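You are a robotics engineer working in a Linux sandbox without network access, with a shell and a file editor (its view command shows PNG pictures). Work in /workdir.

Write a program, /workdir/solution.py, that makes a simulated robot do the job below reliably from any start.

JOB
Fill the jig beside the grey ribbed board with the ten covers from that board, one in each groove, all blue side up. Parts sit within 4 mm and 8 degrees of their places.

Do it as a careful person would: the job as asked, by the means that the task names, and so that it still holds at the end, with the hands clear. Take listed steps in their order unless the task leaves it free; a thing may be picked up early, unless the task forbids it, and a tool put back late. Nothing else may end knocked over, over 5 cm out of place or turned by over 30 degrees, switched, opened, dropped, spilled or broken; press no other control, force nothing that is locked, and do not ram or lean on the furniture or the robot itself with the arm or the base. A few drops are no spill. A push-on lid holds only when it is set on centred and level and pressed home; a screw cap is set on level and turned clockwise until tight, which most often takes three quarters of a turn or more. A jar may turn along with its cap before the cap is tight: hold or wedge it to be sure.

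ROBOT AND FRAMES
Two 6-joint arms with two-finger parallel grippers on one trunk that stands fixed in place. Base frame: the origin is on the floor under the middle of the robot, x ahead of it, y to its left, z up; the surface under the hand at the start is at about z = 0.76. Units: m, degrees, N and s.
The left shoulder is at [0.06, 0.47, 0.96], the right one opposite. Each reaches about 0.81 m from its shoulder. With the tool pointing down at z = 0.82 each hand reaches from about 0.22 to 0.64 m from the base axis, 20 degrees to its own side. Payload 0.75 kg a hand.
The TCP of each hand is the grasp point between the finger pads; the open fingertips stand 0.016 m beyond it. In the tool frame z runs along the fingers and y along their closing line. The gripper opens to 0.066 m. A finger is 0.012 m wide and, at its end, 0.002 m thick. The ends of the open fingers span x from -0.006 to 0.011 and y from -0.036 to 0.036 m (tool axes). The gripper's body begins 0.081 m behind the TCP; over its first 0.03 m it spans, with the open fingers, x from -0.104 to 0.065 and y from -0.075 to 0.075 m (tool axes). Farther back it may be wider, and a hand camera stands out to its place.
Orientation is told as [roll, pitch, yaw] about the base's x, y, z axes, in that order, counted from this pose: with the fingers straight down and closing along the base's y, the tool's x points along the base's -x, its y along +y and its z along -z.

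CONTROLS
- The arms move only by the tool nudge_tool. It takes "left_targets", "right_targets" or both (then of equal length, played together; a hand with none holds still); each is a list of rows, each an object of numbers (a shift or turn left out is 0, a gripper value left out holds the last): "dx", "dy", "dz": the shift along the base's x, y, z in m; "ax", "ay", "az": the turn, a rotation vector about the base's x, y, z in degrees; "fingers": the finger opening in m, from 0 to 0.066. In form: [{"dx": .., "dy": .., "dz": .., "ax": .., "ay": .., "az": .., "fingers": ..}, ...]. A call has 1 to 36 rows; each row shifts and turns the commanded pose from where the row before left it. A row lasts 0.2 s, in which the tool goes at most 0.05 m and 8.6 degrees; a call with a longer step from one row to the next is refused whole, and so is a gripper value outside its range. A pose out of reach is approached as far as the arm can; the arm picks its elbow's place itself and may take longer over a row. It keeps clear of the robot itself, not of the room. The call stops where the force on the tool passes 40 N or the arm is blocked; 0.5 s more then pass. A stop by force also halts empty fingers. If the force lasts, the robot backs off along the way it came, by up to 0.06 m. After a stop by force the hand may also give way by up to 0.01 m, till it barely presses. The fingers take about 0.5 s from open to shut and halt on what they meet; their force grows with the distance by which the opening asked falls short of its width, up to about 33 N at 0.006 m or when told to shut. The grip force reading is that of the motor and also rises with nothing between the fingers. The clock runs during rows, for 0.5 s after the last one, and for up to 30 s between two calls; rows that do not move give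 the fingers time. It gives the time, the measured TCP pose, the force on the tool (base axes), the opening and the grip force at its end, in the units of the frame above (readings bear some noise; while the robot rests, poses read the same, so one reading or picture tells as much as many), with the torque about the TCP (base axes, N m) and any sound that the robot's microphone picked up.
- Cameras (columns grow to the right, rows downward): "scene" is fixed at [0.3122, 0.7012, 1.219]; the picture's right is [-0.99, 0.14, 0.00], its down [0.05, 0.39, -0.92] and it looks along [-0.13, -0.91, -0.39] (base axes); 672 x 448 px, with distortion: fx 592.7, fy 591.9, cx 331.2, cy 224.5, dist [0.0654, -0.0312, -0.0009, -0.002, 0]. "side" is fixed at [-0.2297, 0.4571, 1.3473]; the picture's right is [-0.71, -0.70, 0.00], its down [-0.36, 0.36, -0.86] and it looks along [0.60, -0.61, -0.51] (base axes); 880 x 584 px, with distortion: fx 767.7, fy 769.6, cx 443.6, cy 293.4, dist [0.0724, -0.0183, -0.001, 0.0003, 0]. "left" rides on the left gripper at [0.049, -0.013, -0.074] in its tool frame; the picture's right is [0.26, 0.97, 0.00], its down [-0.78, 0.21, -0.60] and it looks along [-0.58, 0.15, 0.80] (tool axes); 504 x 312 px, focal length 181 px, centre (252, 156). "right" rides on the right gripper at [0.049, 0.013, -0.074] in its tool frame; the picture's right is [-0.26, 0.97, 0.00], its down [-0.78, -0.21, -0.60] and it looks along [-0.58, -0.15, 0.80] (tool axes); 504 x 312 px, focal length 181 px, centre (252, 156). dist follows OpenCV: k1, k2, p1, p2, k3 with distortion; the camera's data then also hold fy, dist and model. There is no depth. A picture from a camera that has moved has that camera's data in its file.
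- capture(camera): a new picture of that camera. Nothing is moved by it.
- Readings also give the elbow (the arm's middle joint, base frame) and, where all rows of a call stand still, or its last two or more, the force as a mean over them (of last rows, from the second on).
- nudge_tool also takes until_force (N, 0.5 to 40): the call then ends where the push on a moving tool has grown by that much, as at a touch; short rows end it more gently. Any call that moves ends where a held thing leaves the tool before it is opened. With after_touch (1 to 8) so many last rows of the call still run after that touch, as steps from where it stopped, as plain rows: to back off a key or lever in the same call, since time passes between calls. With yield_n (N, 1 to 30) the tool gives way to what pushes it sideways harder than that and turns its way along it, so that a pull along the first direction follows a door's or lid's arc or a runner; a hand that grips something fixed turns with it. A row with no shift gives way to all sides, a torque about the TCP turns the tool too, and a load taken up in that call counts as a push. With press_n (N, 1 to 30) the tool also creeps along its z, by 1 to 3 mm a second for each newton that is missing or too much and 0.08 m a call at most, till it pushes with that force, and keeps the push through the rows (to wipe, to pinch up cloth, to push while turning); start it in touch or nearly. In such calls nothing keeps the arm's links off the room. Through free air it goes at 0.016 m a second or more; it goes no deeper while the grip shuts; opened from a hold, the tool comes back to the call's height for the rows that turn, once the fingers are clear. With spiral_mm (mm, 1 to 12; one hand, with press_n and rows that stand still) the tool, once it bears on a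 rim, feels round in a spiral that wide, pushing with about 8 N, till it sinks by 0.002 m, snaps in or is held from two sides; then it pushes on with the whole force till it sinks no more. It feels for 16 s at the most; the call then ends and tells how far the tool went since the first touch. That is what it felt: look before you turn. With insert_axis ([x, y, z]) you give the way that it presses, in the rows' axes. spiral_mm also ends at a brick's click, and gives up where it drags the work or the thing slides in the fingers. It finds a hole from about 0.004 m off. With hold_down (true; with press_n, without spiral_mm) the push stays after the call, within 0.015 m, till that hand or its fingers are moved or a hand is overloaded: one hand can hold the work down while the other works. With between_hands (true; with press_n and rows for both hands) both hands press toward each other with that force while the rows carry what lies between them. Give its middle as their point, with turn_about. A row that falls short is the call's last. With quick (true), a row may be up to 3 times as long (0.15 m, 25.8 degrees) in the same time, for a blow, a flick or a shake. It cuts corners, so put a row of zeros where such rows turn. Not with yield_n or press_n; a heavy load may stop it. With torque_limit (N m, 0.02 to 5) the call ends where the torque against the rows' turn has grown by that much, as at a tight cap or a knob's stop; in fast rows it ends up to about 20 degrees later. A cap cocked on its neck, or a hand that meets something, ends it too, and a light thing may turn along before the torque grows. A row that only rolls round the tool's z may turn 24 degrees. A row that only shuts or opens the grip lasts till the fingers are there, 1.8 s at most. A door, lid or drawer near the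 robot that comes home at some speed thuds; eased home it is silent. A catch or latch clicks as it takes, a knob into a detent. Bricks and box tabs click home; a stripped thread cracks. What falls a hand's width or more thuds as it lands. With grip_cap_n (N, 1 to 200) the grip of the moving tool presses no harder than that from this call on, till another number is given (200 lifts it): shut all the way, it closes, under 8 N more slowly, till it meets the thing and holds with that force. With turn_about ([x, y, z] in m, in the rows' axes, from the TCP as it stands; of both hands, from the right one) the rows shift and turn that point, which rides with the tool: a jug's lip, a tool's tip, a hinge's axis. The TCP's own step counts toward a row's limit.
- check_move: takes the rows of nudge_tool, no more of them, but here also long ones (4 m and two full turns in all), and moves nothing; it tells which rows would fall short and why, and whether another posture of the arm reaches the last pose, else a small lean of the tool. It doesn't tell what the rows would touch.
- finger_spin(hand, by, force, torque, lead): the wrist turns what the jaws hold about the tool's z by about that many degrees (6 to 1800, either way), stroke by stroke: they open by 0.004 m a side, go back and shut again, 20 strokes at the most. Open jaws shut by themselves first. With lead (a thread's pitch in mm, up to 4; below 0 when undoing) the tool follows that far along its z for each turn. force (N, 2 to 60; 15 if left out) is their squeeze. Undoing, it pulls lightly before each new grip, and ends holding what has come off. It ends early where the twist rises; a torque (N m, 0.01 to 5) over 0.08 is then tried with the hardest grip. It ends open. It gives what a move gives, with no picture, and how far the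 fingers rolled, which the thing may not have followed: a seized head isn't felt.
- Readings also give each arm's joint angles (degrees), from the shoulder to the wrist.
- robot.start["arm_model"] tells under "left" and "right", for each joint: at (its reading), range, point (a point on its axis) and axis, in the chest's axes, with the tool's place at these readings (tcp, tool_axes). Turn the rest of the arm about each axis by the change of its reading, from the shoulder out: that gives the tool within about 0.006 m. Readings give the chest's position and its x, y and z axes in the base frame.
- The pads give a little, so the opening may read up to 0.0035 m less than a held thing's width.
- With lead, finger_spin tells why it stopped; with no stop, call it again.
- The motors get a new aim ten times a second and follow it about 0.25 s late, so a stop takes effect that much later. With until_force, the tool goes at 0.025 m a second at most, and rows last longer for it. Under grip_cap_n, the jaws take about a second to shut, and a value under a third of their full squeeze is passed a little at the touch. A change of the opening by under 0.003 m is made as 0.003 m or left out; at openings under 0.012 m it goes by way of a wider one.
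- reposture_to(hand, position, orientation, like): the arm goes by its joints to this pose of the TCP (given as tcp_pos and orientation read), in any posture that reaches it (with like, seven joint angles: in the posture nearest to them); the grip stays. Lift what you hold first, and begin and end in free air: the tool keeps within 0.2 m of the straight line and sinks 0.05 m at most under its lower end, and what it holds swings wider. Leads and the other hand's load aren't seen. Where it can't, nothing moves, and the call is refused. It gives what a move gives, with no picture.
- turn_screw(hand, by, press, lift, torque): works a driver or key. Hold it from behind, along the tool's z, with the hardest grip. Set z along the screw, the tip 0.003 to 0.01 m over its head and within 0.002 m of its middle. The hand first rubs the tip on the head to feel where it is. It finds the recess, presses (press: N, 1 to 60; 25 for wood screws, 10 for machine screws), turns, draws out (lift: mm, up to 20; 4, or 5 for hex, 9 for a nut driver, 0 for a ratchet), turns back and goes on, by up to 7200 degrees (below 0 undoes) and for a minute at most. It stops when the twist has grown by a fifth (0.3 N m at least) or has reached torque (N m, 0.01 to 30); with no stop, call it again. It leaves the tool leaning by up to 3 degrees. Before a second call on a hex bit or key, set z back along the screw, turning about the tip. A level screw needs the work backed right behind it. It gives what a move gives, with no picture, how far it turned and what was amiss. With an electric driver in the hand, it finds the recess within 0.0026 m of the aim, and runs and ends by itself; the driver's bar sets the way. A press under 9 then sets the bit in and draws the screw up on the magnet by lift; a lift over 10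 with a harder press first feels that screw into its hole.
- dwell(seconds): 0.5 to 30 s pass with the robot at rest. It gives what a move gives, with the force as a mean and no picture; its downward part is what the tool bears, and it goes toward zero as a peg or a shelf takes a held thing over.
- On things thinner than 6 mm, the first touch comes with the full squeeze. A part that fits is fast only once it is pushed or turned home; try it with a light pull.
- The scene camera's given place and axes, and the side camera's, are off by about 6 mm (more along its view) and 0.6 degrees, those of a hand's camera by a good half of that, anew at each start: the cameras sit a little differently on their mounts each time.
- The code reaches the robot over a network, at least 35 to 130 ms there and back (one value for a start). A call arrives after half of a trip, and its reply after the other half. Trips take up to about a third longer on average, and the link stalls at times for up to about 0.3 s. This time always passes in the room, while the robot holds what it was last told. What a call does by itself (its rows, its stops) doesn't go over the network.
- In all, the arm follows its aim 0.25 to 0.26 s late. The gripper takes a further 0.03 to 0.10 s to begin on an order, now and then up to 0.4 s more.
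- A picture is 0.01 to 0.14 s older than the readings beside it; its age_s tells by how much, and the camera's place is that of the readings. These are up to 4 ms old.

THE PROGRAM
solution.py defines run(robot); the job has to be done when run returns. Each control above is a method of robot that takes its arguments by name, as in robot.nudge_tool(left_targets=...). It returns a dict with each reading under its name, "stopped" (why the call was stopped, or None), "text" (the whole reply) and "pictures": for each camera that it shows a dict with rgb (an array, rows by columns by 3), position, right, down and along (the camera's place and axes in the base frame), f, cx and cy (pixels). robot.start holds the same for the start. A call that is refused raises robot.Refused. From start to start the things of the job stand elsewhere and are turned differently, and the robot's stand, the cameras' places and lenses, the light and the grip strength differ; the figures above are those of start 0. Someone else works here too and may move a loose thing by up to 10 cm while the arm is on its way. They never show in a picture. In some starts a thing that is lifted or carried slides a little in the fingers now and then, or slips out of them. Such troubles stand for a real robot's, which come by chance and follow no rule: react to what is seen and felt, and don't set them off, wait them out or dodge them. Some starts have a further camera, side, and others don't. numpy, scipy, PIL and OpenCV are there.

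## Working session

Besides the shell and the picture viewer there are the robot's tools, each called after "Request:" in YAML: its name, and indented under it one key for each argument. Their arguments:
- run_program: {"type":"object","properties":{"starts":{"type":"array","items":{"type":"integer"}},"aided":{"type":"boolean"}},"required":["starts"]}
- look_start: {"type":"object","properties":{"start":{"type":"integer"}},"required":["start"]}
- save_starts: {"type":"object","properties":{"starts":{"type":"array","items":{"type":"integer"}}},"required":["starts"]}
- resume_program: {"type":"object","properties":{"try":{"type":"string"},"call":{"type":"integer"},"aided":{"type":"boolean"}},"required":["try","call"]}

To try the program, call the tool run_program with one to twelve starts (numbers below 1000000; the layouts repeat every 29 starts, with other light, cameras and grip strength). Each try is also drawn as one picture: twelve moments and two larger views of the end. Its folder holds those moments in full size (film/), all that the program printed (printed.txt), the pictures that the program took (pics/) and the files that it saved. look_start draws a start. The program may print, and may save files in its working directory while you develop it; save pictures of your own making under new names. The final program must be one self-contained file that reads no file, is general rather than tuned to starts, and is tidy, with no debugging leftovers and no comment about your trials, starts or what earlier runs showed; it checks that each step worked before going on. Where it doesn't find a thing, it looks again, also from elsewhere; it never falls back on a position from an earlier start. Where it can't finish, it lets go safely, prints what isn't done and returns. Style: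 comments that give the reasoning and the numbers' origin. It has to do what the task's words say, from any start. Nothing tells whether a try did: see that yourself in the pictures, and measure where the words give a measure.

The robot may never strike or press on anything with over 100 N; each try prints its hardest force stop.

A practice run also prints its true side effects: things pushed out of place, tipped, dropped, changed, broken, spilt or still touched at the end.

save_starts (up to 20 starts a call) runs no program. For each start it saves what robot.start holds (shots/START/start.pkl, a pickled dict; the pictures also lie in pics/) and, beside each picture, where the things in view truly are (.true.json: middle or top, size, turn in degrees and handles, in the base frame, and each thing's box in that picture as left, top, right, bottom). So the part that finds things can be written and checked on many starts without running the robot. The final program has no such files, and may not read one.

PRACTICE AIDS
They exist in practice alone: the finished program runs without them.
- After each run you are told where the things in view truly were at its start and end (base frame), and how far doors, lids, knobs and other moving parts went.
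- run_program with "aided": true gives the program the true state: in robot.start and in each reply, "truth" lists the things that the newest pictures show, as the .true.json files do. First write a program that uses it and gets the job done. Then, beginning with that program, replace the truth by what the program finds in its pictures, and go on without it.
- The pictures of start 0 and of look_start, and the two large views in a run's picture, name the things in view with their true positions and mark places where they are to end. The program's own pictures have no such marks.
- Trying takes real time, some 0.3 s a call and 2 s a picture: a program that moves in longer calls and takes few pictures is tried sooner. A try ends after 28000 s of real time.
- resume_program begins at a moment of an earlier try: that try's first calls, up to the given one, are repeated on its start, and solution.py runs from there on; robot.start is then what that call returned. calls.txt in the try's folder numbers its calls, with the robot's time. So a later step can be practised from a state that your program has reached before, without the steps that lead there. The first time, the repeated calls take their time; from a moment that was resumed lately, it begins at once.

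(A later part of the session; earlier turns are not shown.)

Request:
run_program:
  starts: [0,3,15,24,27,30]
  aided: true

```text
start 0: the program ran to its end; ended at 164 s after 57 calls; force stops 0; side effects: none; picture: runs/009_start0/film.png
truly, at the start (base frame, m): grooved jig number eight middle [0.349, -0.108, 0.768], turned 84.0 degrees; moulded cover middle [0.268, 0.124, 0.773], turned -97.0 degrees; moulded cover middle [0.254, 0.051, 0.773], turned -96.0 degrees; moulded cover middle [0.307, 0.117, 0.773], turned -103.0 degrees; moulded cover middle [0.292, 0.042, 0.773], turned -100.0 degrees; moulded cover middle [0.345, 0.112, 0.773], turned -99.0 degrees; moulded cover middle [0.33, 0.034, 0.773], turned -96.0 degrees; moulded cover middle [0.383, 0.104, 0.773], turned -102.0 degrees; moulded cover middle [0.368, 0.027, 0.773], turned -94.0 degrees; moulded cover middle [0.421, 0.094, 0.773], turned -107.0 degrees; moulded cover middle [0.406, 0.019, 0.773], turned -106.0 degrees; ribbed board middle [0.338, 0.073, 0.765], turned -101.0 degrees; press lever middle [0.609, -0.22, 1.078], turned to -0.0 degrees (shut 0.0, open 80.0); hand roller middle [0.51, 0.063, 0.772], turned -90.0 degrees; roller wheel middle [0.51, 0.0, 0.775], turned to 0.4 degrees (shut 0.0, open 360.0); plastic cover middle [0.498, 0.28, 0.776], turned -90.0 degrees
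truly, at the end (base frame, m): grooved jig number eight middle [0.349, -0.108, 0.768], turned 84.0 degrees; moulded cover middle [0.268, 0.124, 0.773], turned -97.0 degrees; moulded cover middle [0.254, 0.051, 0.773], turned -96.0 degrees; moulded cover middle [0.307, 0.117, 0.773], turned -103.0 degrees; moulded cover middle [0.292, 0.042, 0.773], turned -100.0 degrees; moulded cover middle [0.345, 0.112, 0.773], turned -99.0 degrees; moulded cover middle [0.33, 0.034, 0.773], turned -96.0 degrees; moulded cover middle [0.383, 0.104, 0.773], turned -102.0 degrees; moulded cover middle [0.368, 0.027, 0.773], turned -94.0 degrees; moulded cover middle [0.421, 0.094, 0.773], turned -107.0 degrees; moulded cover middle [0.406, 0.019, 0.773], turned -106.0 degrees; plastic cover middle [0.498, 0.28, 0.776], turned -90.0 degrees; plastic cover middle [0.513, 0.281, 0.776], turned -90.0 degrees; plastic cover middle [0.528, 0.281, 0.776], turned -90.0 degrees; press lever middle [0.609, -0.22, 1.078], turned to -0.0 degrees (shut 0.0, open 80.0); plastic cover middle [0.543, 0.281, 0.776], turned -90.0 degrees
truly, parts that move: press lever turns from 0 (shut) to 80 (open) degrees: -0 at the start, -0 to -0 on the way, -0 at the end; roller wheel turns from 0 (shut) to 360 (open) degrees: 0.4 at the start, 0.4 to 0.4 on the way, 0.4 at the end; press ram slides from 0 (shut) to 28 (open) mm: 0 at the start, 0 to 0 on the way, 0 at the end; clear key slides from 0 (shut) to 2 (open) mm: -0 at the start, -0 to -0 on the way, -0 at the end; plus-one key slides from 0 (shut) to 2 (open) mm: -0 at the start, -0 to -0 on the way, -0 at the end

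start 3: the program ran to its end; ended at 146 s after 50 calls; force stops 0; side effects: none; picture: runs/009_start3/film.png
truly, at the start (base frame, m): grooved jig number eight middle [0.369, -0.178, 0.768], turned 84.0 degrees; moulded cover middle [0.283, 0.142, 0.773], turned -94.0 degrees; moulded cover middle [0.273, 0.068, 0.773], turned -93.0 degrees; moulded cover middle [0.321, 0.138, 0.773], turned -100.0 degrees; moulded cover middle [0.311, 0.062, 0.773], turned -96.0 degrees; moulded cover middle [0.36, 0.134, 0.773], turned -96.0 degrees; moulded cover middle [0.35, 0.056, 0.773], turned -92.0 degrees; moulded cover middle [0.399, 0.129, 0.773], turned -98.0 degrees; moulded cover middle [0.389, 0.051, 0.773], turned -91.0 degrees; moulded cover middle [0.437, 0.122, 0.773], turned -104.0 degrees; moulded cover middle [0.427, 0.045, 0.773], turned -102.0 degrees; ribbed board middle [0.355, 0.095, 0.765], turned -98.0 degrees; press lever middle [0.609, -0.22, 1.078], turned to -0.0 degrees (shut 0.0, open 80.0); hand roller middle [0.51, 0.062, 0.772], turned -90.0 degrees; plastic cover middle [0.498, 0.28, 0.776], turned -90.0 degrees; roller wheel middle [0.51, 0.0, 0.775], turned to 0.4 degrees (shut 0.0, open 360.0)
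truly, at the end (base frame, m): grooved jig number eight middle [0.369, -0.178, 0.768], turned 84.0 degrees; moulded cover middle [0.283, 0.142, 0.773], turned -94.0 degrees; moulded cover middle [0.273, 0.068, 0.773], turned -93.0 degrees; moulded cover middle [0.321, 0.138, 0.773], turned -100.0 degrees; moulded cover middle [0.311, 0.062, 0.773], turned -96.0 degrees; moulded cover middle [0.36, 0.134, 0.773], turned -96.0 degrees; moulded cover middle [0.35, 0.056, 0.773], turned -92.0 degrees; moulded cover middle [0.399, 0.129, 0.773], turned -98.0 degrees; moulded cover middle [0.389, 0.051, 0.773], turned -91.0 degrees; moulded cover middle [0.437, 0.122, 0.773], turned -104.0 degrees; moulded cover middle [0.427, 0.045, 0.773], turned -102.0 degrees; plastic cover middle [0.498, 0.28, 0.776], turned -90.0 degrees; plastic cover middle [0.513, 0.281, 0.776], turned -90.0 degrees; press lever middle [0.609, -0.22, 1.078], turned to -0.0 degrees (shut 0.0, open 80.0); plastic cover middle [0.528, 0.28, 0.776], turned -90.0 degrees; plastic cover middle [0.543, 0.28, 0.776], turned -90.0 degrees
truly, parts that move: press lever turns from 0 (shut) to 80 (open) degrees: -0 at the start, -0 to -0 on the way, -0 at the end; roller wheel turns from 0 (shut) to 360 (open) degrees: 0.4 at the start, 0.4 to 0.4 on the way, 0.4 at the end; plus-one key slides from 0 (shut) to 2 (open) mm: -0 at the start, -0 to -0 on the way, -0 at the end; clear key slides from 0 (shut) to 2 (open) mm: -0 at the start, -0 to -0 on the way, -0 at the end; press ram slides from 0 (shut) to 28 (open) mm: 0 at the start, 0 to 0 on the way, 0 at the end

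start 15: the program ran to its end; ended at 165 s after 57 calls; force stops 0; side effects: none; picture: runs/009_start15/film.png
truly, at the start (base frame, m): grooved jig number eight middle [0.482, -0.171, 0.768], turned -175.0 degrees; moulded cover middle [0.303, 0.077, 0.773], turned -83.0 degrees; moulded cover middle [0.307, 0.002, 0.773], turned -82.0 degrees; moulded cover middle [0.341, 0.079, 0.773], turned -89.0 degrees; moulded cover middle [0.346, 0.003, 0.773], turned -85.0 degrees; moulded cover middle [0.38, 0.083, 0.773], turned -85.0 degrees; moulded cover middle [0.385, 0.004, 0.773], turned -82.0 degrees; moulded cover middle [0.419, 0.086, 0.773], turned -88.0 degrees; moulded cover middle [0.424, 0.007, 0.773], turned -80.0 degrees; moulded cover middle [0.458, 0.085, 0.773], turned -93.0 degrees; moulded cover middle [0.463, 0.008, 0.773], turned -92.0 degrees; ribbed board middle [0.383, 0.044, 0.765], turned -87.0 degrees; hand roller middle [0.56, 0.012, 0.772], turned -90.0 degrees; press lever middle [0.659, -0.27, 1.078], turned to -0.0 degrees (shut 0.0, open 80.0); plastic cover middle [0.548, 0.23, 0.776], turned -90.0 degrees; roller wheel middle [0.56, -0.05, 0.775], turned to 0.4 degrees (shut 0.0, open 360.0)
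truly, at the end (base frame, m): grooved jig number eight middle [0.482, -0.171, 0.768], turned -175.0 degrees; moulded cover middle [0.303, 0.077, 0.773], turned -83.0 degrees; moulded cover middle [0.307, 0.002, 0.773], turned -82.0 degrees; moulded cover middle [0.341, 0.079, 0.773], turned -89.0 degrees; moulded cover middle [0.346, 0.003, 0.773], turned -85.0 degrees; moulded cover middle [0.38, 0.083, 0.773], turned -85.0 degrees; moulded cover middle [0.385, 0.004, 0.773], turned -82.0 degrees; moulded cover middle [0.419, 0.086, 0.773], turned -88.0 degrees; moulded cover middle [0.424, 0.007, 0.773], turned -80.0 degrees; moulded cover middle [0.458, 0.085, 0.773], turned -93.0 degrees; moulded cover middle [0.463, 0.008, 0.773], turned -92.0 degrees; plastic cover middle [0.549, 0.394, 0.776], turned -94.0 degrees; plastic cover middle [0.563, 0.392, 0.776], turned -94.0 degrees; plastic cover middle [0.578, 0.391, 0.776], turned -94.0 degrees; plastic cover middle [0.593, 0.393, 0.776], turned -94.0 degrees; plastic cover middle [0.608, 0.391, 0.776], turned -94.0 degrees
truly, parts that move: press lever turns from 0 (shut) to 80 (open) degrees: -0 at the start, -0 to -0 on the way, -0 at the end; roller wheel turns from 0 (shut) to 360 (open) degrees: 0.4 at the start, 0.4 to 0.4 on the way, 0.4 at the end; clear key slides from 0 (shut) to 2 (open) mm: -0 at the start, -0 to -0 on the way, -0 at the end; plus-one key slides from 0 (shut) to 2 (open) mm: -0 at the start, -0 to -0 on the way, -0 at the end; press ram slides from 0 (shut) to 28 (open) mm: 0 at the start, 0 to 0 on the way, 0 at the end

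start 24: the program ran to its end; ended at 148 s after 51 calls; force stops 0; side effects: none; picture: runs/009_start24/film.png
truly, at the start (base frame, m): grooved jig number eight middle [0.417, -0.123, 0.768], turned -83.0 degrees; moulded cover middle [0.255, 0.11, 0.773], turned -71.0 degrees; moulded cover middle [0.274, 0.038, 0.773], turned -70.0 degrees; moulded cover middle [0.292, 0.12, 0.773], turned -77.0 degrees; moulded cover middle [0.312, 0.046, 0.773], turned -74.0 degrees; moulded cover middle [0.329, 0.132, 0.773], turned -73.0 degrees; moulded cover middle [0.35, 0.055, 0.773], turned -70.0 degrees; moulded cover middle [0.367, 0.142, 0.773], turned -76.0 degrees; moulded cover middle [0.388, 0.066, 0.773], turned -68.0 degrees; moulded cover middle [0.405, 0.15, 0.773], turned -81.0 degrees; moulded cover middle [0.425, 0.076, 0.773], turned -80.0 degrees; ribbed board middle [0.34, 0.094, 0.765], turned -75.0 degrees; press lever middle [0.609, -0.22, 1.078], turned to -0.0 degrees (shut 0.0, open 80.0); hand roller middle [0.51, 0.063, 0.772], turned -90.0 degrees; press ram middle [0.62, -0.18, 0.875], slid to 0.0 (shut 0.0, open 0.028); roller wheel middle [0.51, 0.0, 0.775], turned to 0.4 degrees (shut 0.0, open 360.0)
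truly, at the end (base frame, m): grooved jig number eight middle [0.417, -0.123, 0.768], turned -83.0 degrees; moulded cover middle [0.255, 0.11, 0.773], turned -71.0 degrees; moulded cover middle [0.274, 0.038, 0.773], turned -70.0 degrees; moulded cover middle [0.292, 0.12, 0.773], turned -77.0 degrees; moulded cover middle [0.312, 0.046, 0.773], turned -74.0 degrees; moulded cover middle [0.329, 0.132, 0.773], turned -73.0 degrees; moulded cover middle [0.35, 0.055, 0.773], turned -70.0 degrees; moulded cover middle [0.367, 0.142, 0.773], turned -76.0 degrees; moulded cover middle [0.388, 0.066, 0.773], turned -68.0 degrees; moulded cover middle [0.405, 0.15, 0.773], turned -81.0 degrees; moulded cover middle [0.425, 0.076, 0.773], turned -80.0 degrees; plastic cover middle [0.499, 0.444, 0.776], turned -94.0 degrees; plastic cover middle [0.513, 0.442, 0.776], turned -94.0 degrees; plastic cover middle [0.528, 0.441, 0.776], turned -94.0 degrees; plastic cover middle [0.543, 0.443, 0.776], turned -94.0 degrees; plastic cover middle [0.498, 0.28, 0.776], turned -90.0 degrees
truly, parts that move: press lever turns from 0 (shut) to 80 (open) degrees: -0 at the start, -0 to -0 on the way, -0 at the end; press ram slides from 0 (shut) to 28 (open) mm: 0 at the start, 0 to 0 on the way, 0 at the end; roller wheel turns from 0 (shut) to 360 (open) degrees: 0.4 at the start, 0.4 to 0.4 on the way, 0.4 at the end; clear key slides from 0 (shut) to 2 (open) mm: -0 at the start, -0 to -0 on the way, -0 at the end; plus-one key slides from 0 (shut) to 2 (open) mm: -0 at the start, -0 to -0 on the way, -0 at the end

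start 27: the program ran to its end; ended at 127 s after 42 calls; force stops 0; side effects: none; picture: runs/009_start27/film.png
truly, at the start (base frame, m): grooved jig number eight middle [0.442, -0.091, 0.768], turned -81.0 degrees; moulded cover middle [0.292, 0.124, 0.773], turned -84.0 degrees; moulded cover middle [0.295, 0.049, 0.773], turned -84.0 degrees; moulded cover middle [0.331, 0.126, 0.773], turned -90.0 degrees; moulded cover middle [0.334, 0.049, 0.773], turned -87.0 degrees; moulded cover middle [0.37, 0.129, 0.773], turned -86.0 degrees; moulded cover middle [0.373, 0.05, 0.773], turned -83.0 degrees; moulded cover middle [0.409, 0.13, 0.773], turned -89.0 degrees; moulded cover middle [0.412, 0.051, 0.773], turned -81.0 degrees; moulded cover middle [0.448, 0.129, 0.773], turned -94.0 degrees; moulded cover middle [0.451, 0.052, 0.773], turned -93.0 degrees; ribbed board middle [0.371, 0.089, 0.765], turned -88.0 degrees; roller wheel middle [0.56, 0.0, 0.775], turned to 0.4 degrees (shut 0.0, open 360.0); press ram middle [0.67, -0.18, 0.875], slid to 0.0 (shut 0.0, open 0.028); press lever middle [0.659, -0.22, 1.078], turned to -0.0 degrees (shut 0.0, open 80.0); hand roller middle [0.56, 0.062, 0.772], turned -90.0 degrees
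truly, at the end (base frame, m): grooved jig number eight middle [0.442, -0.091, 0.768], turned -81.0 degrees; moulded cover middle [0.292, 0.124, 0.773], turned -84.0 degrees; moulded cover middle [0.295, 0.049, 0.773], turned -84.0 degrees; moulded cover middle [0.331, 0.126, 0.773], turned -90.0 degrees; moulded cover middle [0.334, 0.049, 0.773], turned -87.0 degrees; moulded cover middle [0.37, 0.129, 0.773], turned -86.0 degrees; moulded cover middle [0.373, 0.05, 0.773], turned -83.0 degrees; moulded cover middle [0.409, 0.13, 0.773], turned -89.0 degrees; moulded cover middle [0.412, 0.051, 0.773], turned -81.0 degrees; moulded cover middle [0.448, 0.129, 0.773], turned -94.0 degrees; moulded cover middle [0.451, 0.052, 0.773], turned -93.0 degrees; plastic cover middle [0.548, 0.28, 0.776], turned -90.0 degrees; plastic cover middle [0.563, 0.281, 0.776], turned -90.0 degrees; plastic cover middle [0.578, 0.28, 0.776], turned -90.0 degrees; plastic cover middle [0.593, 0.28, 0.776], turned -90.0 degrees; press lever middle [0.659, -0.22, 1.078], turned to -0.0 degrees (shut 0.0, open 80.0)
truly, parts that move: roller wheel turns from 0 (shut) to 360 (open) degrees: 0.4 at the start, 0.4 to 0.4 on the way, 0.4 at the end; press ram slides from 0 (shut) to 28 (open) mm: 0 at the start, 0 to 0 on the way, 0 at the end; press lever turns from 0 (shut) to 80 (open) degrees: -0 at the start, -0 to -0 on the way, -0 at the end; clear key slides from 0 (shut) to 2 (open) mm: -0 at the start, -0 to -0 on the way, -0 at the end; plus-one key slides from 0 (shut) to 2 (open) mm: -0 at the start, -0 to -0 on the way, -0 at the end

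start 30: the program ran to its end; ended at 123 s after 42 calls; force stops 0; side effects: none; picture: runs/009_start30/film.png
truly, at the start (base frame, m): grooved jig number eight middle [0.404, -0.209, 0.768], turned 165.0 degrees; moulded cover middle [0.329, 0.017, 0.773], turned -84.0 degrees; moulded cover middle [0.332, -0.057, 0.773], turned -83.0 degrees; moulded cover middle [0.368, 0.02, 0.773], turned -90.0 degrees; moulded cover middle [0.371, -0.057, 0.773], turned -86.0 degrees; moulded cover middle [0.407, 0.023, 0.773], turned -86.0 degrees; moulded cover middle [0.41, -0.056, 0.773], turned -82.0 degrees; moulded cover middle [0.446, 0.025, 0.773], turned -88.0 degrees; moulded cover middle [0.449, -0.054, 0.773], turned -81.0 degrees; moulded cover middle [0.485, 0.024, 0.773], turned -94.0 degrees; moulded cover middle [0.488, -0.053, 0.773], turned -92.0 degrees; ribbed board middle [0.408, -0.016, 0.765], turned -87.0 degrees; hand roller middle [0.56, 0.012, 0.772], turned -90.0 degrees; roller wheel middle [0.56, -0.05, 0.775], turned to 0.4 degrees (shut 0.0, open 360.0); press lever middle [0.659, -0.27, 1.078], turned to -0.0 degrees (shut 0.0, open 80.0); plastic cover middle [0.548, 0.23, 0.776], turned -90.0 degrees
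truly, at the end (base frame, m): grooved jig number eight middle [0.404, -0.209, 0.768], turned 165.0 degrees; moulded cover middle [0.329, 0.017, 0.773], turned -84.0 degrees; moulded cover middle [0.332, -0.057, 0.773], turned -83.0 degrees; moulded cover middle [0.368, 0.02, 0.773], turned -90.0 degrees; moulded cover middle [0.371, -0.057, 0.773], turned -86.0 degrees; moulded cover middle [0.407, 0.023, 0.773], turned -86.0 degrees; moulded cover middle [0.41, -0.056, 0.773], turned -82.0 degrees; moulded cover middle [0.446, 0.025, 0.773], turned -88.0 degrees; moulded cover middle [0.449, -0.054, 0.773], turned -81.0 degrees; moulded cover middle [0.485, 0.024, 0.773], turned -94.0 degrees; moulded cover middle [0.488, -0.053, 0.773], turned -92.0 degrees; plastic cover middle [0.563, 0.392, 0.776], turned -94.0 degrees; press lever middle [0.659, -0.27, 1.078], turned to -0.0 degrees (shut 0.0, open 80.0); plastic cover middle [0.548, 0.23, 0.776], turned -90.0 degrees; grooved jig number 7 middle [0.615, 0.39, 0.768], turned -94.0 degrees; plastic cover middle [0.622, 0.388, 0.776], turned -94.0 degrees
truly, parts that move: roller wheel turns from 0 (shut) to 360 (open) degrees: 0.4 at the start, 0.4 to 0.4 on the way, 0.4 at the end; press lever turns from 0 (shut) to 80 (open) degrees: -0 at the start, -0 to -0 on the way, -0 at the end; clear key slides from 0 (shut) to 2 (open) mm: -0 at the start, -0 to -0 on the way, -0 at the end; plus-one key slides from 0 (shut) to 2 (open) mm: -0 at the start, -0 to -0 on the way, -0 at the end; press ram slides from 0 (shut) to 28 (open) mm: 0 at the start, 0 to 0 on the way, 0 at the end
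```

```bash
cd /workdir; grep . runs/009_start3/printed.txt; grep -h rep runs/009*/printed.txt
```

```text
right r 0.264 [ 24.36 -16.7  116.02   0.02  80.72  24.3 ] [-1.31 -0.62  1.96] [ 0.14 -0.17  0.08  0.11  0.07  0.29]
left r 0.441 [56.7  17.23 81.03  0.04 81.78 56.65] [0.72 0.51 1.27] [ 0.03  0.11  0.    0.2  -0.02  0.1 ]
left r 0.395 [ 55.97  20.99 107.55  -0.04  51.5  -42.05] [-0.44  0.56  0.45] [0.11 0.04 0.05 0.02 0.07 0.14]
left r 0.514 [ 42.97  40.35  72.87  -0.04  66.82 -55.05] [-0.01  0.55 -2.28] [ 0.09  0.3  -0.11 -0.    0.21  0.09]
  rep [-0.1   0.04 -0.07] [0.62 0.33 0.51] [1.01 0.61 0.91] [0.07 0.26 0.03 0.09 0.12 0.22]
left r 0.532 [ 52.1   44.12  65.78  -0.04  70.14 -45.93] [-0.56  0.54  0.17] [ 0.13  0.16  0.19 -0.04  0.09  0.17]
left r 0.454 [ 62.36  30.08  91.67  -0.03  58.29 -35.66] [ 0.43 -0.64  0.72] [ 0.11  0.12  0.15 -0.01  0.04  0.21]
left r 0.478 [ 58.12  33.22  86.02   0.03  60.74 140.06] [ 0.46 -0.83  0.27] [0.09 0.15 0.05 0.05 0.01 0.1 ]
left r 0.477 [ 52.08  27.35  78.56  -0.03  74.13 -45.95] [-1.19  0.32 -0.06] [0.17 0.13 0.1  0.01 0.14 0.36]
left r 0.274 [ 10.37 -14.67 114.16   0.01  80.56  10.33] [ 0.53 -0.71  2.18] [ 0.26 -0.13  0.04  0.01  0.03  0.42]
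right r 0.424 [55.22 14.04 85.7   0.04 80.29 55.16] [-0.54 -0.92 -1.56] [ 0.15 -0.01  0.06  0.1   0.3   0.05]
right r 0.579 [ 68.53  57.2   40.6   -0.01  82.25 -13.52] [ 0.41 -0.23 -2.34] [ 0.14  0.22 -0.08  0.03  0.32  0.27]
unreachable
unreachable
right r 0.458 [ 54.08  26.74  87.95  -0.02  65.35 -29.97] [ 0.32 -0.12 -0.8 ] [ 0.14  0.27 -0.03 -0.04  0.22  0.1 ]
right r 0.425 [ 43.65  19.73  96.04  -0.03  64.27 -40.39] [0.06 0.4  1.04] [ 0.12  0.16 -0.02  0.06  0.17  0.16]
right r 0.471 [ 37.5   33.27  87.03  -0.04  59.74 -46.54] [ 0.53 -0.5   0.25] [0.07 0.12 0.01 0.01 0.12 0.18]
right r 0.385 [ 51.17  20.13 110.24  -0.03  49.67 -32.86] [-0.05  0.63  1.14] [ 0.09  0.03 -0.04  0.09  0.2   0.15]
  rep [ 0.05 -0.04 -0.23] [0.2  0.56 0.45] [0.38 0.93 0.92] [ 0.05  0.2  -0.13  0.09  0.25  0.04]
right r 0.458 [ 53.68  25.82  89.49   0.03  64.65 149.62] [ 0.23  0.19 -1.4 ] [ 0.08  0.33 -0.13  0.    0.14 -0.03]
right r 0.425 [ 43.1   18.96  97.26   0.04  63.75 139.03] [-0.49  0.03 -0.4 ] [ 0.08  0.36 -0.11  0.07  0.17 -0.13]
right r 0.471 [ 36.95  32.58  88.28   0.04  59.11 132.87] [0.45 0.51 0.31] [ 0.08  0.37 -0.19  0.11  0.15 -0.12]
right r 0.385 [ 50.66  19.4  111.48   0.04  49.09 146.59] [0.29 0.52 0.48] [ 0.13  0.3  -0.16  0.03  0.04  0.1 ]
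right r 0.264 [ 24.36 -16.7  116.02   0.02  80.72  24.3 ] [ 0.23 -0.34 -0.4 ] [ 0.08  0.23 -0.04  0.01 -0.13  0.04]
  rep [ 0.06 -0.22  0.18] [0.24 0.89 0.39] [0.45 1.54 0.7 ] [ 0.19  0.45 -0.39  0.05  0.46  0.08]
  rep [-0.1  -0.09 -0.47] [0.92 1.34 2.23] [1.48 1.71 4.27] [ 0.05  0.09  0.7   0.07 -0.22  0.15]
  rep [0.17 0.15 0.38] [0.51 0.66 0.48] [0.82 1.09 1.07] [ 0.11 -0.    0.1  -0.07 -0.03  0.11]
  rep [ 0.25 -0.07  0.49] [1.15 0.33 1.34] [1.28 0.47 2.42] [ 0.13  0.41 -0.16 -0.02  0.27  0.09]
  rep [ 0.03 -0.17 -0.24] [0.42 0.95 0.73] [0.61 1.66 1.47] [ 0.11 -0.    0.76  0.02 -0.23  0.04]
  rep [-0.18 -0.16 -0.09] [0.48 0.98 0.43] [0.85 1.7  0.6 ] [ 0.1  -0.28  0.74  0.03 -0.26  0.26]
  rep [ 0.23  0.25 -0.06] [0.8  0.56 0.6 ] [1.78 0.91 0.91] [ 0.03  0.26 -0.07  0.03  0.29 -0.03]
  rep [-0.3   0.08 -0.52] [0.91 0.33 0.88] [1.4  0.7  1.66] [0.12 0.38 0.03 0.22 0.24 0.29]
  rep [ 0.06 -0.02 -0.07] [0.49 0.21 0.94] [0.91 0.34 1.94] [ 0.18  0.36 -0.18 -0.11  0.19  0.25]
  rep [-0.1   0.04 -0.07] [0.62 0.33 0.51] [1.01 0.61 0.91] [0.07 0.26 0.03 0.09 0.12 0.22]
  rep [ 0.05 -0.04 -0.23] [0.2  0.56 0.45] [0.38 0.93 0.92] [ 0.05  0.2  -0.13  0.09  0.25  0.04]
  rep [-0.31 -0.15 -0.61] [0.49 1.34 1.24] [0.76 1.89 1.95] [ 0.14  0.38  0.02  0.19  0.09 -0.01]
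  rep [-0.29  0.    0.04] [0.52 0.71 0.46] [1.14 0.86 0.74] [ 0.27  0.08 -0.12  0.08  0.29  0.26]
```

```bash
cd /workdir && ls && cat src/10_geom.py src/20_arm0.py src/90_dev.py && cat e5.py
```

```text
a1.py
a2.py
a3.py
a4.py
a5.py
a6.py
base.py
c2.py
crop.py
e1.py
e2.py
e3.py
e4.py
e5.py
kin.py
mont.py
pics
plot.py
rect.py
runs
shots
solution.py
src
start0
tab.py
truth.py
v
vis0.py
import cv2
import numpy as np
from scipy.ndimage import gaussian_filter, map_coordinates
from scipy.spatial.transform import Rotation

MM = 1e-3
DEG = np.pi / 180


def pose(xyz=(0, 0, 0), turn=(0, 0, 0)):
    """4x4 pose from a position and a rotation vector."""
    T = np.eye(4)
    T[:3, :3] = cv2.Rodrigues(np.array(turn, float))[0]
    T[:3, 3] = xyz
    return T


def frame(R, xyz):
    T = np.eye(4)
    T[:3, :3] = Rotation.from_matrix(R).as_matrix()
    T[:3, 3] = xyz
    return T


def shift(x=0.0, y=0.0, z=0.0):
    return pose((x, y, z))


def spin(x=0.0, y=0.0, z=0.0):
    return pose(turn=(x, y, z))


def inv(T):
    return np.linalg.inv(T)


def apply(T, points):
    return np.asarray(points) @ T[:3, :3].T + T[:3, 3]


def gap(A, B):
    """Shift and rotation vector, in outer axes, that take pose A to pose B."""
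    return np.r_[B[:3, 3] - A[:3, 3], Rotation.from_matrix(B[:3, :3] @ A[:3, :3].T).as_rotvec()]


def heading(T):
    return np.arctan2(T[1, 0], T[0, 0])


def unit(v):
    return v / np.maximum(np.linalg.norm(v, axis=-1, keepdims=True), 1e-12)
TIP = shift(3 * MM, 0, 16 * MM)
FINGERS_DOWN = np.diag([-1.0, 1.0, -1.0, 1.0])
JOINTS = [0, 1, 3, 4, 5, 6]
LAG_UP = np.array([-0.15, 0.25, 0.0, -0.1, -0.1, -0.15]) * DEG
RUN_UP = np.array([1.0, -4.0, -2.2, 1.2, 1.2, 1.2]) * DEG
RELAX = np.array([0.1, -1.0, -0.25, 0.1, 0.1, 0.15]) * DEG
LAG = np.array([0.16, 0.25, -0.03, 0.1, 0.02, 0.15]) * DEG
MIDDLE = np.array([0.03, 1.3, 0.2, 0.0, 0.0, -0.05]) * DEG

class Arm:
    def __init__(self, robot, side):
        self.robot, self.side = robot, side
        model = robot.start["arm_model"][side]
        chest = frame(np.array(robot.start["chest axes"]).T, robot.start["chest position"])
        self.zero = np.radians(model["at"])[JOINTS]
        self.limits = np.radians(model["range"])[JOINTS]
        self.points = apply(chest, np.array(model["point"])[JOINTS])
        self.axes = unit(np.array(model["axis"])[JOINTS] @ chest[:3, :3].T)
        self.home = chest @ frame(np.array(model["tool_axes"]).T, model["tcp"]) @ TIP
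        self.read(robot.start)
        self.aim = self.q.copy()
        self.lag = LAG.copy()

    def forward(self, q, jacobian=False):
        T, points, axes = np.eye(4), [], []
        for point, axis, angle in zip(self.points, self.axes, q - self.zero):
            points.append(apply(T, point))
            axes.append(T[:3, :3] @ axis)
            step = pose(turn=axis * angle)
            step[:3, 3] = point - step[:3, :3] @ point
            T = T @ step
        T = T @ self.home
        if not jacobian:
            return T
        return T, np.vstack([np.cross(axes, T[:3, 3] - np.array(points)).T, np.transpose(axes)])

    def solve(self, target, q):
        q = q.copy()
        for _ in range(60):
            T, J = self.forward(q, True)
            miss = gap(T, target)
            if np.abs(miss).max() < 1e-6:
                return q
            step = np.linalg.solve(J.T @ J + 1e-6 * np.eye(6), J.T @ miss)
            q += step * min(1, 0.4 / np.abs(step).max())
        return None

    def read(self, reply):
        get = lambda name: reply[f"{self.side}_{name}"]
        R = Rotation.from_euler("xyz", get("orientation"), degrees=True).as_matrix()
        tip = frame(R @ FINGERS_DOWN[:3, :3], get("tcp_pos")) @ TIP
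        q = np.radians(get("joint angles"))[JOINTS]
        T, J = self.forward(q, True)
        weight = 1 / np.array([1e-4] * 3 + [8e-4] * 3)
        A = np.vstack([J * weight[:, None], np.eye(6) / 5e-4])
        self.q = q + np.linalg.lstsq(A, np.r_[gap(T, tip) * weight, np.zeros(6)], rcond=None)[0]
        self.tip = self.forward(self.q)
        self.width = get("width")
        self.force = np.array(get("wrist_force"))

    def sync(self):
        tcp = self.forward(self.q) @ inv(TIP)
        angles = Rotation.from_matrix((tcp @ FINGERS_DOWN)[:3, :3]).as_euler("xyz", degrees=True)
        self.aim = self.q.copy()
        like = np.insert(np.degrees(self.q), 2, 0).tolist()
        self.read(self.robot.reposture_to(hand=self.side, position=tcp[:3, 3].tolist(), orientation=angles.tolist(), like=like))

    def play(self, aims, width=None, stride=0.03, **options):
        rows = []
        for aim in aims:
            last = self.forward(self.aim) @ inv(TIP)
            total = gap(last, self.forward(aim) @ inv(TIP))
            n = int(max(np.linalg.norm(total[:3]) / stride, np.linalg.norm(total[3:]) / (7 * DEG), np.abs(aim - self.aim).max() / (9 * DEG))) + 1
            for q in np.linspace(self.aim, aim, n + 1)[1:]:
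                T = self.forward(q) @ inv(TIP)
                step = gap(last, T)
                rows.append(dict(zip(("dx", "dy", "dz", "ax", "ay", "az"), np.r_[step[:3], step[3:] / DEG].tolist())))
                last = T
            self.aim = aim.copy()
        if width is not None:
            rows[0]["fingers"] = width
        for i in range(0, len(rows), 36):
            reply = self.robot.nudge_tool(**{f"{self.side}_targets": rows[i:i + 36]}, **options)
            self.read(reply)
            if reply["stopped"]: self.aim = self.q.copy(); raise RuntimeError(reply["stopped"])

    def route(self, goal, n=8):
        """Joint waypoints to goal that keep the fingertips on a straight line."""
        start = self.solve(self.tip, self.q)
        end = self.forward(goal)[:3, 3]
        path = []
        for s in np.linspace(0, 1, n + 1)[1:]:
            q = start + (goal - start) * s
            T = self.forward(q)
            T[:3, 3] = self.tip[:3, 3] + (end - self.tip[:3, 3]) * s
            on_line = self.solve(T, q)
            path.append(q if on_line is None else on_line)
        return path

    def posture(self, target):
        """Joints for a pose with the hand pointing roughly down, or None."""
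        wrist = apply(target, [0, 0, -0.216]) - self.points[1]
        if np.linalg.norm(wrist) > 0.597: return None
        sign = -self.axes[0][2]
        waist = -sign * np.arctan2(wrist[1], wrist[0])
        roll = waist + sign * heading(target @ FINGERS_DOWN)
        q = self.solve(target, np.array([waist, 0.5, 1.4, 0, 1.2, (roll + np.pi) % (2 * np.pi) - np.pi]))
        if q is None or (q < self.limits[:, 0] + 5 * DEG).any() or (q > self.limits[:, 1] - 5 * DEG).any(): return None
        return q

    def approach(self, q, width=None, travel=False):
        aim = q - self.lag
        aims = [p - self.lag + RUN_UP for p in self.route(q, 6)] if travel else []
        aims += [aim + RUN_UP * s for s in (1, 1, .75, .55, .4, .27, .16, .07, 0, 0)] + [aim + RELAX]
        self.play(aims, width)
        self.lag += 0.7 * (self.q - q)
        return gap(self.forward(q), self.tip)
import pickle as _pk, copy as _cp
class Spy:
    """Development only: records calls and replies (pictures are kept by the runner)."""
    def __init__(s, r): s._r = r; s.log = []; s.start = r.start; s.Refused = r.Refused
    def __getattr__(s, name):
        f = getattr(s._r, name)
        def call(**kw):
            d = f(**kw)
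            e = {k: v for k, v in d.items() if k not in ('pictures',)}
            if d.get('pictures'):
                e['pictures'] = {c: dict(p, rgb=cv2.imencode('.png', p['rgb'])[1]) for c, p in d['pictures'].items()}
            s.log.append((name, _cp.deepcopy(kw), e)); return d
        return call
def run(robot):
    spy = Spy(robot)
    try: _run(spy)
    finally:
        _pk.dump((robot.start, spy.log), open('log.pkl', 'wb'))
        print('\n' * 4000)
np.set_printoptions(precision=2,suppress=True,linewidth=200)
def _run(robot):
    T=robot.start['truth']
    board=[t for t in T if 'ribbed' in t['name']][0];jig=[t for t in T if 'jig' in t['name']][0]
    B=pose(board['centre'][:2]+[0.771],(0,0,board['yaw']*DEG));J=pose(jig['centre'][:2]+[0.776],(0,0,jig['yaw']*DEG))
    R=Arm(robot,'right');R.sync();L=Arm(robot,'left');L.sync()
    park={'left':shift(0.33,0.42,1.0)@FINGERS_DOWN,'right':shift(0.30,-0.36,1.0)@FINGERS_DOWN}
    def go(a,T,w=0.066,pic=True,rep=0):
        q=a.posture(T)
        if q is None: print('unreachable');return
        e=a.approach(q,w,True);print(a.side,'r %.3f'%np.linalg.norm(T[:2,3]-a.points[1][:2]),q/DEG,e[:3]*1e3,a.lag/DEG)
        if pic: robot.capture(camera=a.side)
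        E=[a.approach(q)[:3]*1e3 for _ in range(rep)]
        if rep: print('  rep',np.mean(E,0),np.std(E,0),np.abs(E).max(0),a.lag/DEG)
    go(R,park['right'],pic=False)
    go(L,shift(0.30,0.10,0.97)@FINGERS_DOWN)
    for u,v,yaw in [(-0.038,-0.078,0),(-0.038,0.078,0),(0.038,0.039,0),(0.038,-0.078,0),(0.038,-0.039,180)]:
        go(L,B@shift(u,v,0.045)@spin(z=yaw*DEG)@FINGERS_DOWN,0.03 if v>0 else 0.066,rep=5*(v==0.078))
    go(L,B@shift(0,0,0.13)@FINGERS_DOWN)
    go(L,park['left'],pic=False)
    go(R,shift(0.30,-0.12,0.97)@FINGERS_DOWN)
    for u,v,yaw in [(0.038,-0.078,180),(0.038,0,180),(-0.038,-0.078,180)]:
        go(R,B@shift(u,v,0.045)@spin(z=yaw*DEG)@FINGERS_DOWN,0.03,rep=5*(v==0))
    for yaw in (0,180):
        go(R,shift(0.33,-0.1,0.86)@spin(z=heading(J)+yaw*DEG)@FINGERS_DOWN,pic=False)
        go(R,J@shift(0,0,0.10)@spin(z=yaw*DEG)@FINGERS_DOWN)
        for v in (-0.0666,0.0666):
            go(R,J@shift(0,v,0.035)@spin(z=yaw*DEG)@FINGERS_DOWN,0.012,rep=5*(v>0 and yaw==0))
    go(R,park['right'],pic=False)
```

```bash
cd /workdir && cat mont.py plot.py truth.py rect.py vis0.py a4.py
```

```text
import sys
from PIL import Image,ImageDraw
def mont(files,out,cols=3,z=1.0,crop=None):
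    ims=[]
    for f in files:
        im=Image.open(f).convert('RGB') if isinstance(f,str) else Image.fromarray(f)
        if crop: im=im.crop(crop)
        im=im.resize((int(im.width*z),int(im.height*z)),Image.BICUBIC)
        if isinstance(f,str): ImageDraw.Draw(im).text((2,2),f.split('/')[-1],fill=(255,255,0))
        ims.append(im)
    w=max(i.width for i in ims);h=max(i.height for i in ims)
    W=Image.new('RGB',(w*cols,h*((len(ims)+cols-1)//cols)))
    for i,im in enumerate(ims): W.paste(im,((i%cols)*w,(i//cols)*h))
    W.save(out)
if __name__=='__main__':
    mont(sys.argv[4:],sys.argv[1],int(sys.argv[2]),float(sys.argv[3]))
import numpy as np,cv2
COL=[(200,0,0),(0,140,0),(0,0,220),(200,120,0),(140,0,160),(0,150,150),(0,0,0)]
def plot(series,title='',w=400,h=280,dots=False):
    im=np.full((h,w,3),255,np.uint8)
    X=np.concatenate([s[0] for s in series]);Y=np.concatenate([s[1] for s in series])
    x0,x1,y0,y1=X.min(),X.max()+1e-9,Y.min(),Y.max()+1e-9
    f=lambda x,y:np.c_[40+(np.array(x)-x0)/(x1-x0)*(w-50),h-20-(np.array(y)-y0)/(y1-y0)*(h-40)].astype(np.int32)
    for t in np.linspace(y0,y1,5):
        p=f([x0],[t])[0];cv2.line(im,(40,p[1]),(w-10,p[1]),(225,225,225));cv2.putText(im,f'{t:.2f}',(0,p[1]+4),0,.35,(0,0,0))
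    for t in np.linspace(x0,x1,5):
        p=f([t],[y0])[0];cv2.putText(im,f'{t:.2f}',(p[0]-18,h-4),0,.35,(0,0,0))
    for i,s in enumerate(series):
        P=f(*s)
        if not dots: cv2.polylines(im,[P],False,COL[i%7],1,cv2.LINE_AA)
        for p in P: cv2.circle(im,tuple(map(int,p)),1,COL[i%7],-1)
    cv2.putText(im,title,(45,12),0,.45,(0,0,0));return im
def grid(ims,cols,out):
    while len(ims)%cols: ims.append(ims[0]*0+255)
    cv2.imwrite(out,np.vstack([np.hstack(ims[i:i+cols]) for i in range(0,len(ims),cols)])[...,::-1])
import json,glob,numpy as np
def truth(s):
    T={}
    for f in glob.glob(f'shots/{s}/pics/*.true.json'):
        for t in json.load(open(f))['things']: T[(t['name'],tuple(t['centre']))]=t
    return list(T.values())
import json,numpy as np,cv2,pickle,sys
from scipy.spatial.transform import Rotation as Rot
def proj(c,P):
    Rm=np.array([c['right'],c['down'],c['along']]);X=(P-np.array(c['position']))@Rm.T
    x=X[...,0]/X[...,2];y=X[...,1]/X[...,2]
    if 'dist' in c:
        k1,k2,p1,p2,k3=c['dist'];r=x*x+y*y;g=1+k1*r+k2*r*r+k3*r**3
        x,y=x*g+2*p1*x*y+p2*(r+2*x*x),y*g+p1*(r+2*y*y)+2*p2*x*y
    return np.stack([c['f']*x+c['cx'],c.get('fy',c['f'])*y+c['cy']],-1)
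def rect(c,centre,yaw,z,hx,hy,res=0.00025):
    u,v=np.meshgrid(np.arange(-hx,hx,res),np.arange(-hy,hy,res))
    a=np.radians(yaw);P=np.stack([centre[0]+u*np.cos(a)-v*np.sin(a),centre[1]+u*np.sin(a)+v*np.cos(a),u*0+z],-1)
    px=proj(c,P).astype(np.float32)-0.5
    return cv2.remap(c['rgb'],px[...,0],px[...,1],cv2.INTER_CUBIC)
if __name__=='__main__':
    from PIL import Image
    L=pickle.load(open('runs/004_start0/log.pkl','rb'))
    ims=[rect(L[0][2]['pictures']['right'],[0.349,-0.108],84+90,0.776,0.11,0.065)]
    for s,cam in [(9,'side'),(23,'side'),(24,'side')]:
        d=pickle.load(open(f'shots/{s}/start.pkl','rb'))
        t=[t for t in json.load(open(f'shots/{s}/pics/000_{cam}.true.json'))['things'] if 'jig' in t['name']][0]
        ims.append(rect(d['pictures'][cam],t['centre'],t['yaw']+90,0.776,0.11,0.065))
    Image.fromarray(np.vstack([np.hstack(ims[:2]),np.hstack(ims[2:])])).save('v/m.png')
import numpy as np,cv2
from scipy.spatial.transform import Rotation as Rot
from scipy.ndimage import map_coordinates,gaussian_filter
def T_(R,p):
    T=np.eye(4);T[:3,:3]=R;T[:3,3]=p;return T
def camT(c): return T_(Rot.from_matrix(np.array([c['right'],c['down'],c['along']]).T).as_matrix(),c['position'])
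def pj(c,X): return X[...,:2]/X[...,2:]*c['f']+[c['cx']-.5,c['cy']-.5]
def jig_outline():
    P=[];N=[]
    def seg(a,b,n):
        a=np.array(a,float);b=np.array(b,float);k=int(np.linalg.norm(b-a)/1.5)+1
        for t in np.linspace(0,1,k):P.append(a+(b-a)*t);N.append(n)
    for s in (1,-1):
        seg((-79,36*s),(79,36*s),(0,s));seg((76*s,-17),(76*s,17),(s,0))
        for t in (1,-1): seg((84*s,24*t),(84*s,31*t),(s,0))
    return np.c_[np.array(P)/1e3,np.zeros(len(P))],np.c_[np.array(N,float),np.zeros(len(P))]
JP,JN=jig_outline()
def fitjig(c,T,ranges=(14,8,4,3,3)):
    im=c['rgb'].astype(np.float32);F=gaussian_filter(im[...,0],0.6);dark=cv2.dilate((im.max(2)<60).astype(np.uint8),np.ones((5,5)))
    for rg in ranges:
        X=JP@T[:3,:3].T+T[:3,3];u=pj(c,X)
        tg=pj(c,X+1e-4*np.cross(JN,[0,0,1])@T[:3,:3].T)-u;n=np.c_[-tg[:,1],tg[:,0]];n/=np.linalg.norm(n,axis=1)[:,None]
        n*=np.sign(np.sum(n*(pj(c,X+1e-4*JN@T[:3,:3].T)-u),1))[:,None]
        s=np.arange(-rg-1,rg+1.01,0.25);S=u[:,None]+n[:,None]*s[None,:,None]
        smp=lambda A,o=1:map_coordinates(A,[S[...,1],S[...,0]],order=o,mode='nearest')
        pr=smp(F,3);g=pr[:,:-4]-pr[:,4:];ss=s[2:-2]
        org=smp(im[...,0]-im[...,2])[:,:-4]
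        k=np.argmax(g*(org>30),1).clip(1,len(ss)-2);i=np.arange(len(k))
        a,b,d=g[i,k-1],g[i,k],g[i,k+1];off=ss[k]+0.25*0.5*(a-d)/np.minimum(a-2*b+d,-1e-6)
        ok=(b>15)&(np.abs(off)<rg)&(S[...,0].min(1)>0)&(S[...,0].max(1)<503)&(S[...,1].min(1)>0)&(S[...,1].max(1)<311)&(smp(dark,0)[i,k+2]==0)
        tgt=(u+n*off[:,None])[ok];nn=n[ok];P=JP[ok]
        for it in range(6):
            def res(T): return np.sum((pj(c,P@T[:3,:3].T+T[:3,3])-tgt)*nn,1)
            def upd(x): return T@T_(Rot.from_rotvec(x[3:]).as_matrix(),x[:3])
            r=res(T);J=np.array([(res(upd(e*1e-6))-r)/1e-6 for e in np.eye(6)]).T
            w=1/(1+(r/(0.1*rg))**2);T=upd(-np.linalg.solve(J.T@(J*w[:,None])+np.eye(6),J.T@(w*r)))
    return T,r,ok,tgt
from a3 import *
m=np.array([7.46,-2.03,.11,.21,.42,-.35,.09,1.91])
st,rec=pickle.load(open('runs/005_start0/rec.pkl','rb'))
A=np.array([mount(r[3],r[2],'right')[:3,3]*1e3 for r in rec if r[3] is not None]);print(A.mean(0),A.std(0),mount(st['pictures']['right'],st,'right')[:3,3]*1e3)
for side in ['left','right']:
  X=[]
  for s in range(40):
    d=pickle.load(open(f'shots/{s}/start.pkl','rb'));c=d['pictures'][side];w=d[side+'_width']*1e3
    best=None
    for x0 in [(a,b) for a in (-6,-2,2) for b in (-3,0,3)]:
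        x=np.r_[x0,0,0,0,0.]
        for rg in (8,5,3,2):
            u,n=pts(c,Tc(side,x),m,w);t,ok=edges(c,u,n,rg)
            res=lambda z:np.r_[np.sum((pts(c,Tc(side,z),m,w)[0]-t)*n,1)[ok],z[:3]*.02,z[3:]*.05]
            o=least_squares(res,x,loss='cauchy',f_scale=rg*.1,max_nfev=8);x=o.x
        sc=(np.abs(o.fun[:-6])<.3).sum()
        if best is None or sc>best[0]: best=(sc,x)
        if sc>66:break
    if s<10: print(side,s,best,mount(c,d,side)[:3,3]*1e3-M[side][:3,3]*1e3)
    if best[0]>55:X.append(best[1])
  X=np.array(X);print(side,len(X),X.mean(0),X.std(0),X.min(0),X.max(0))
```

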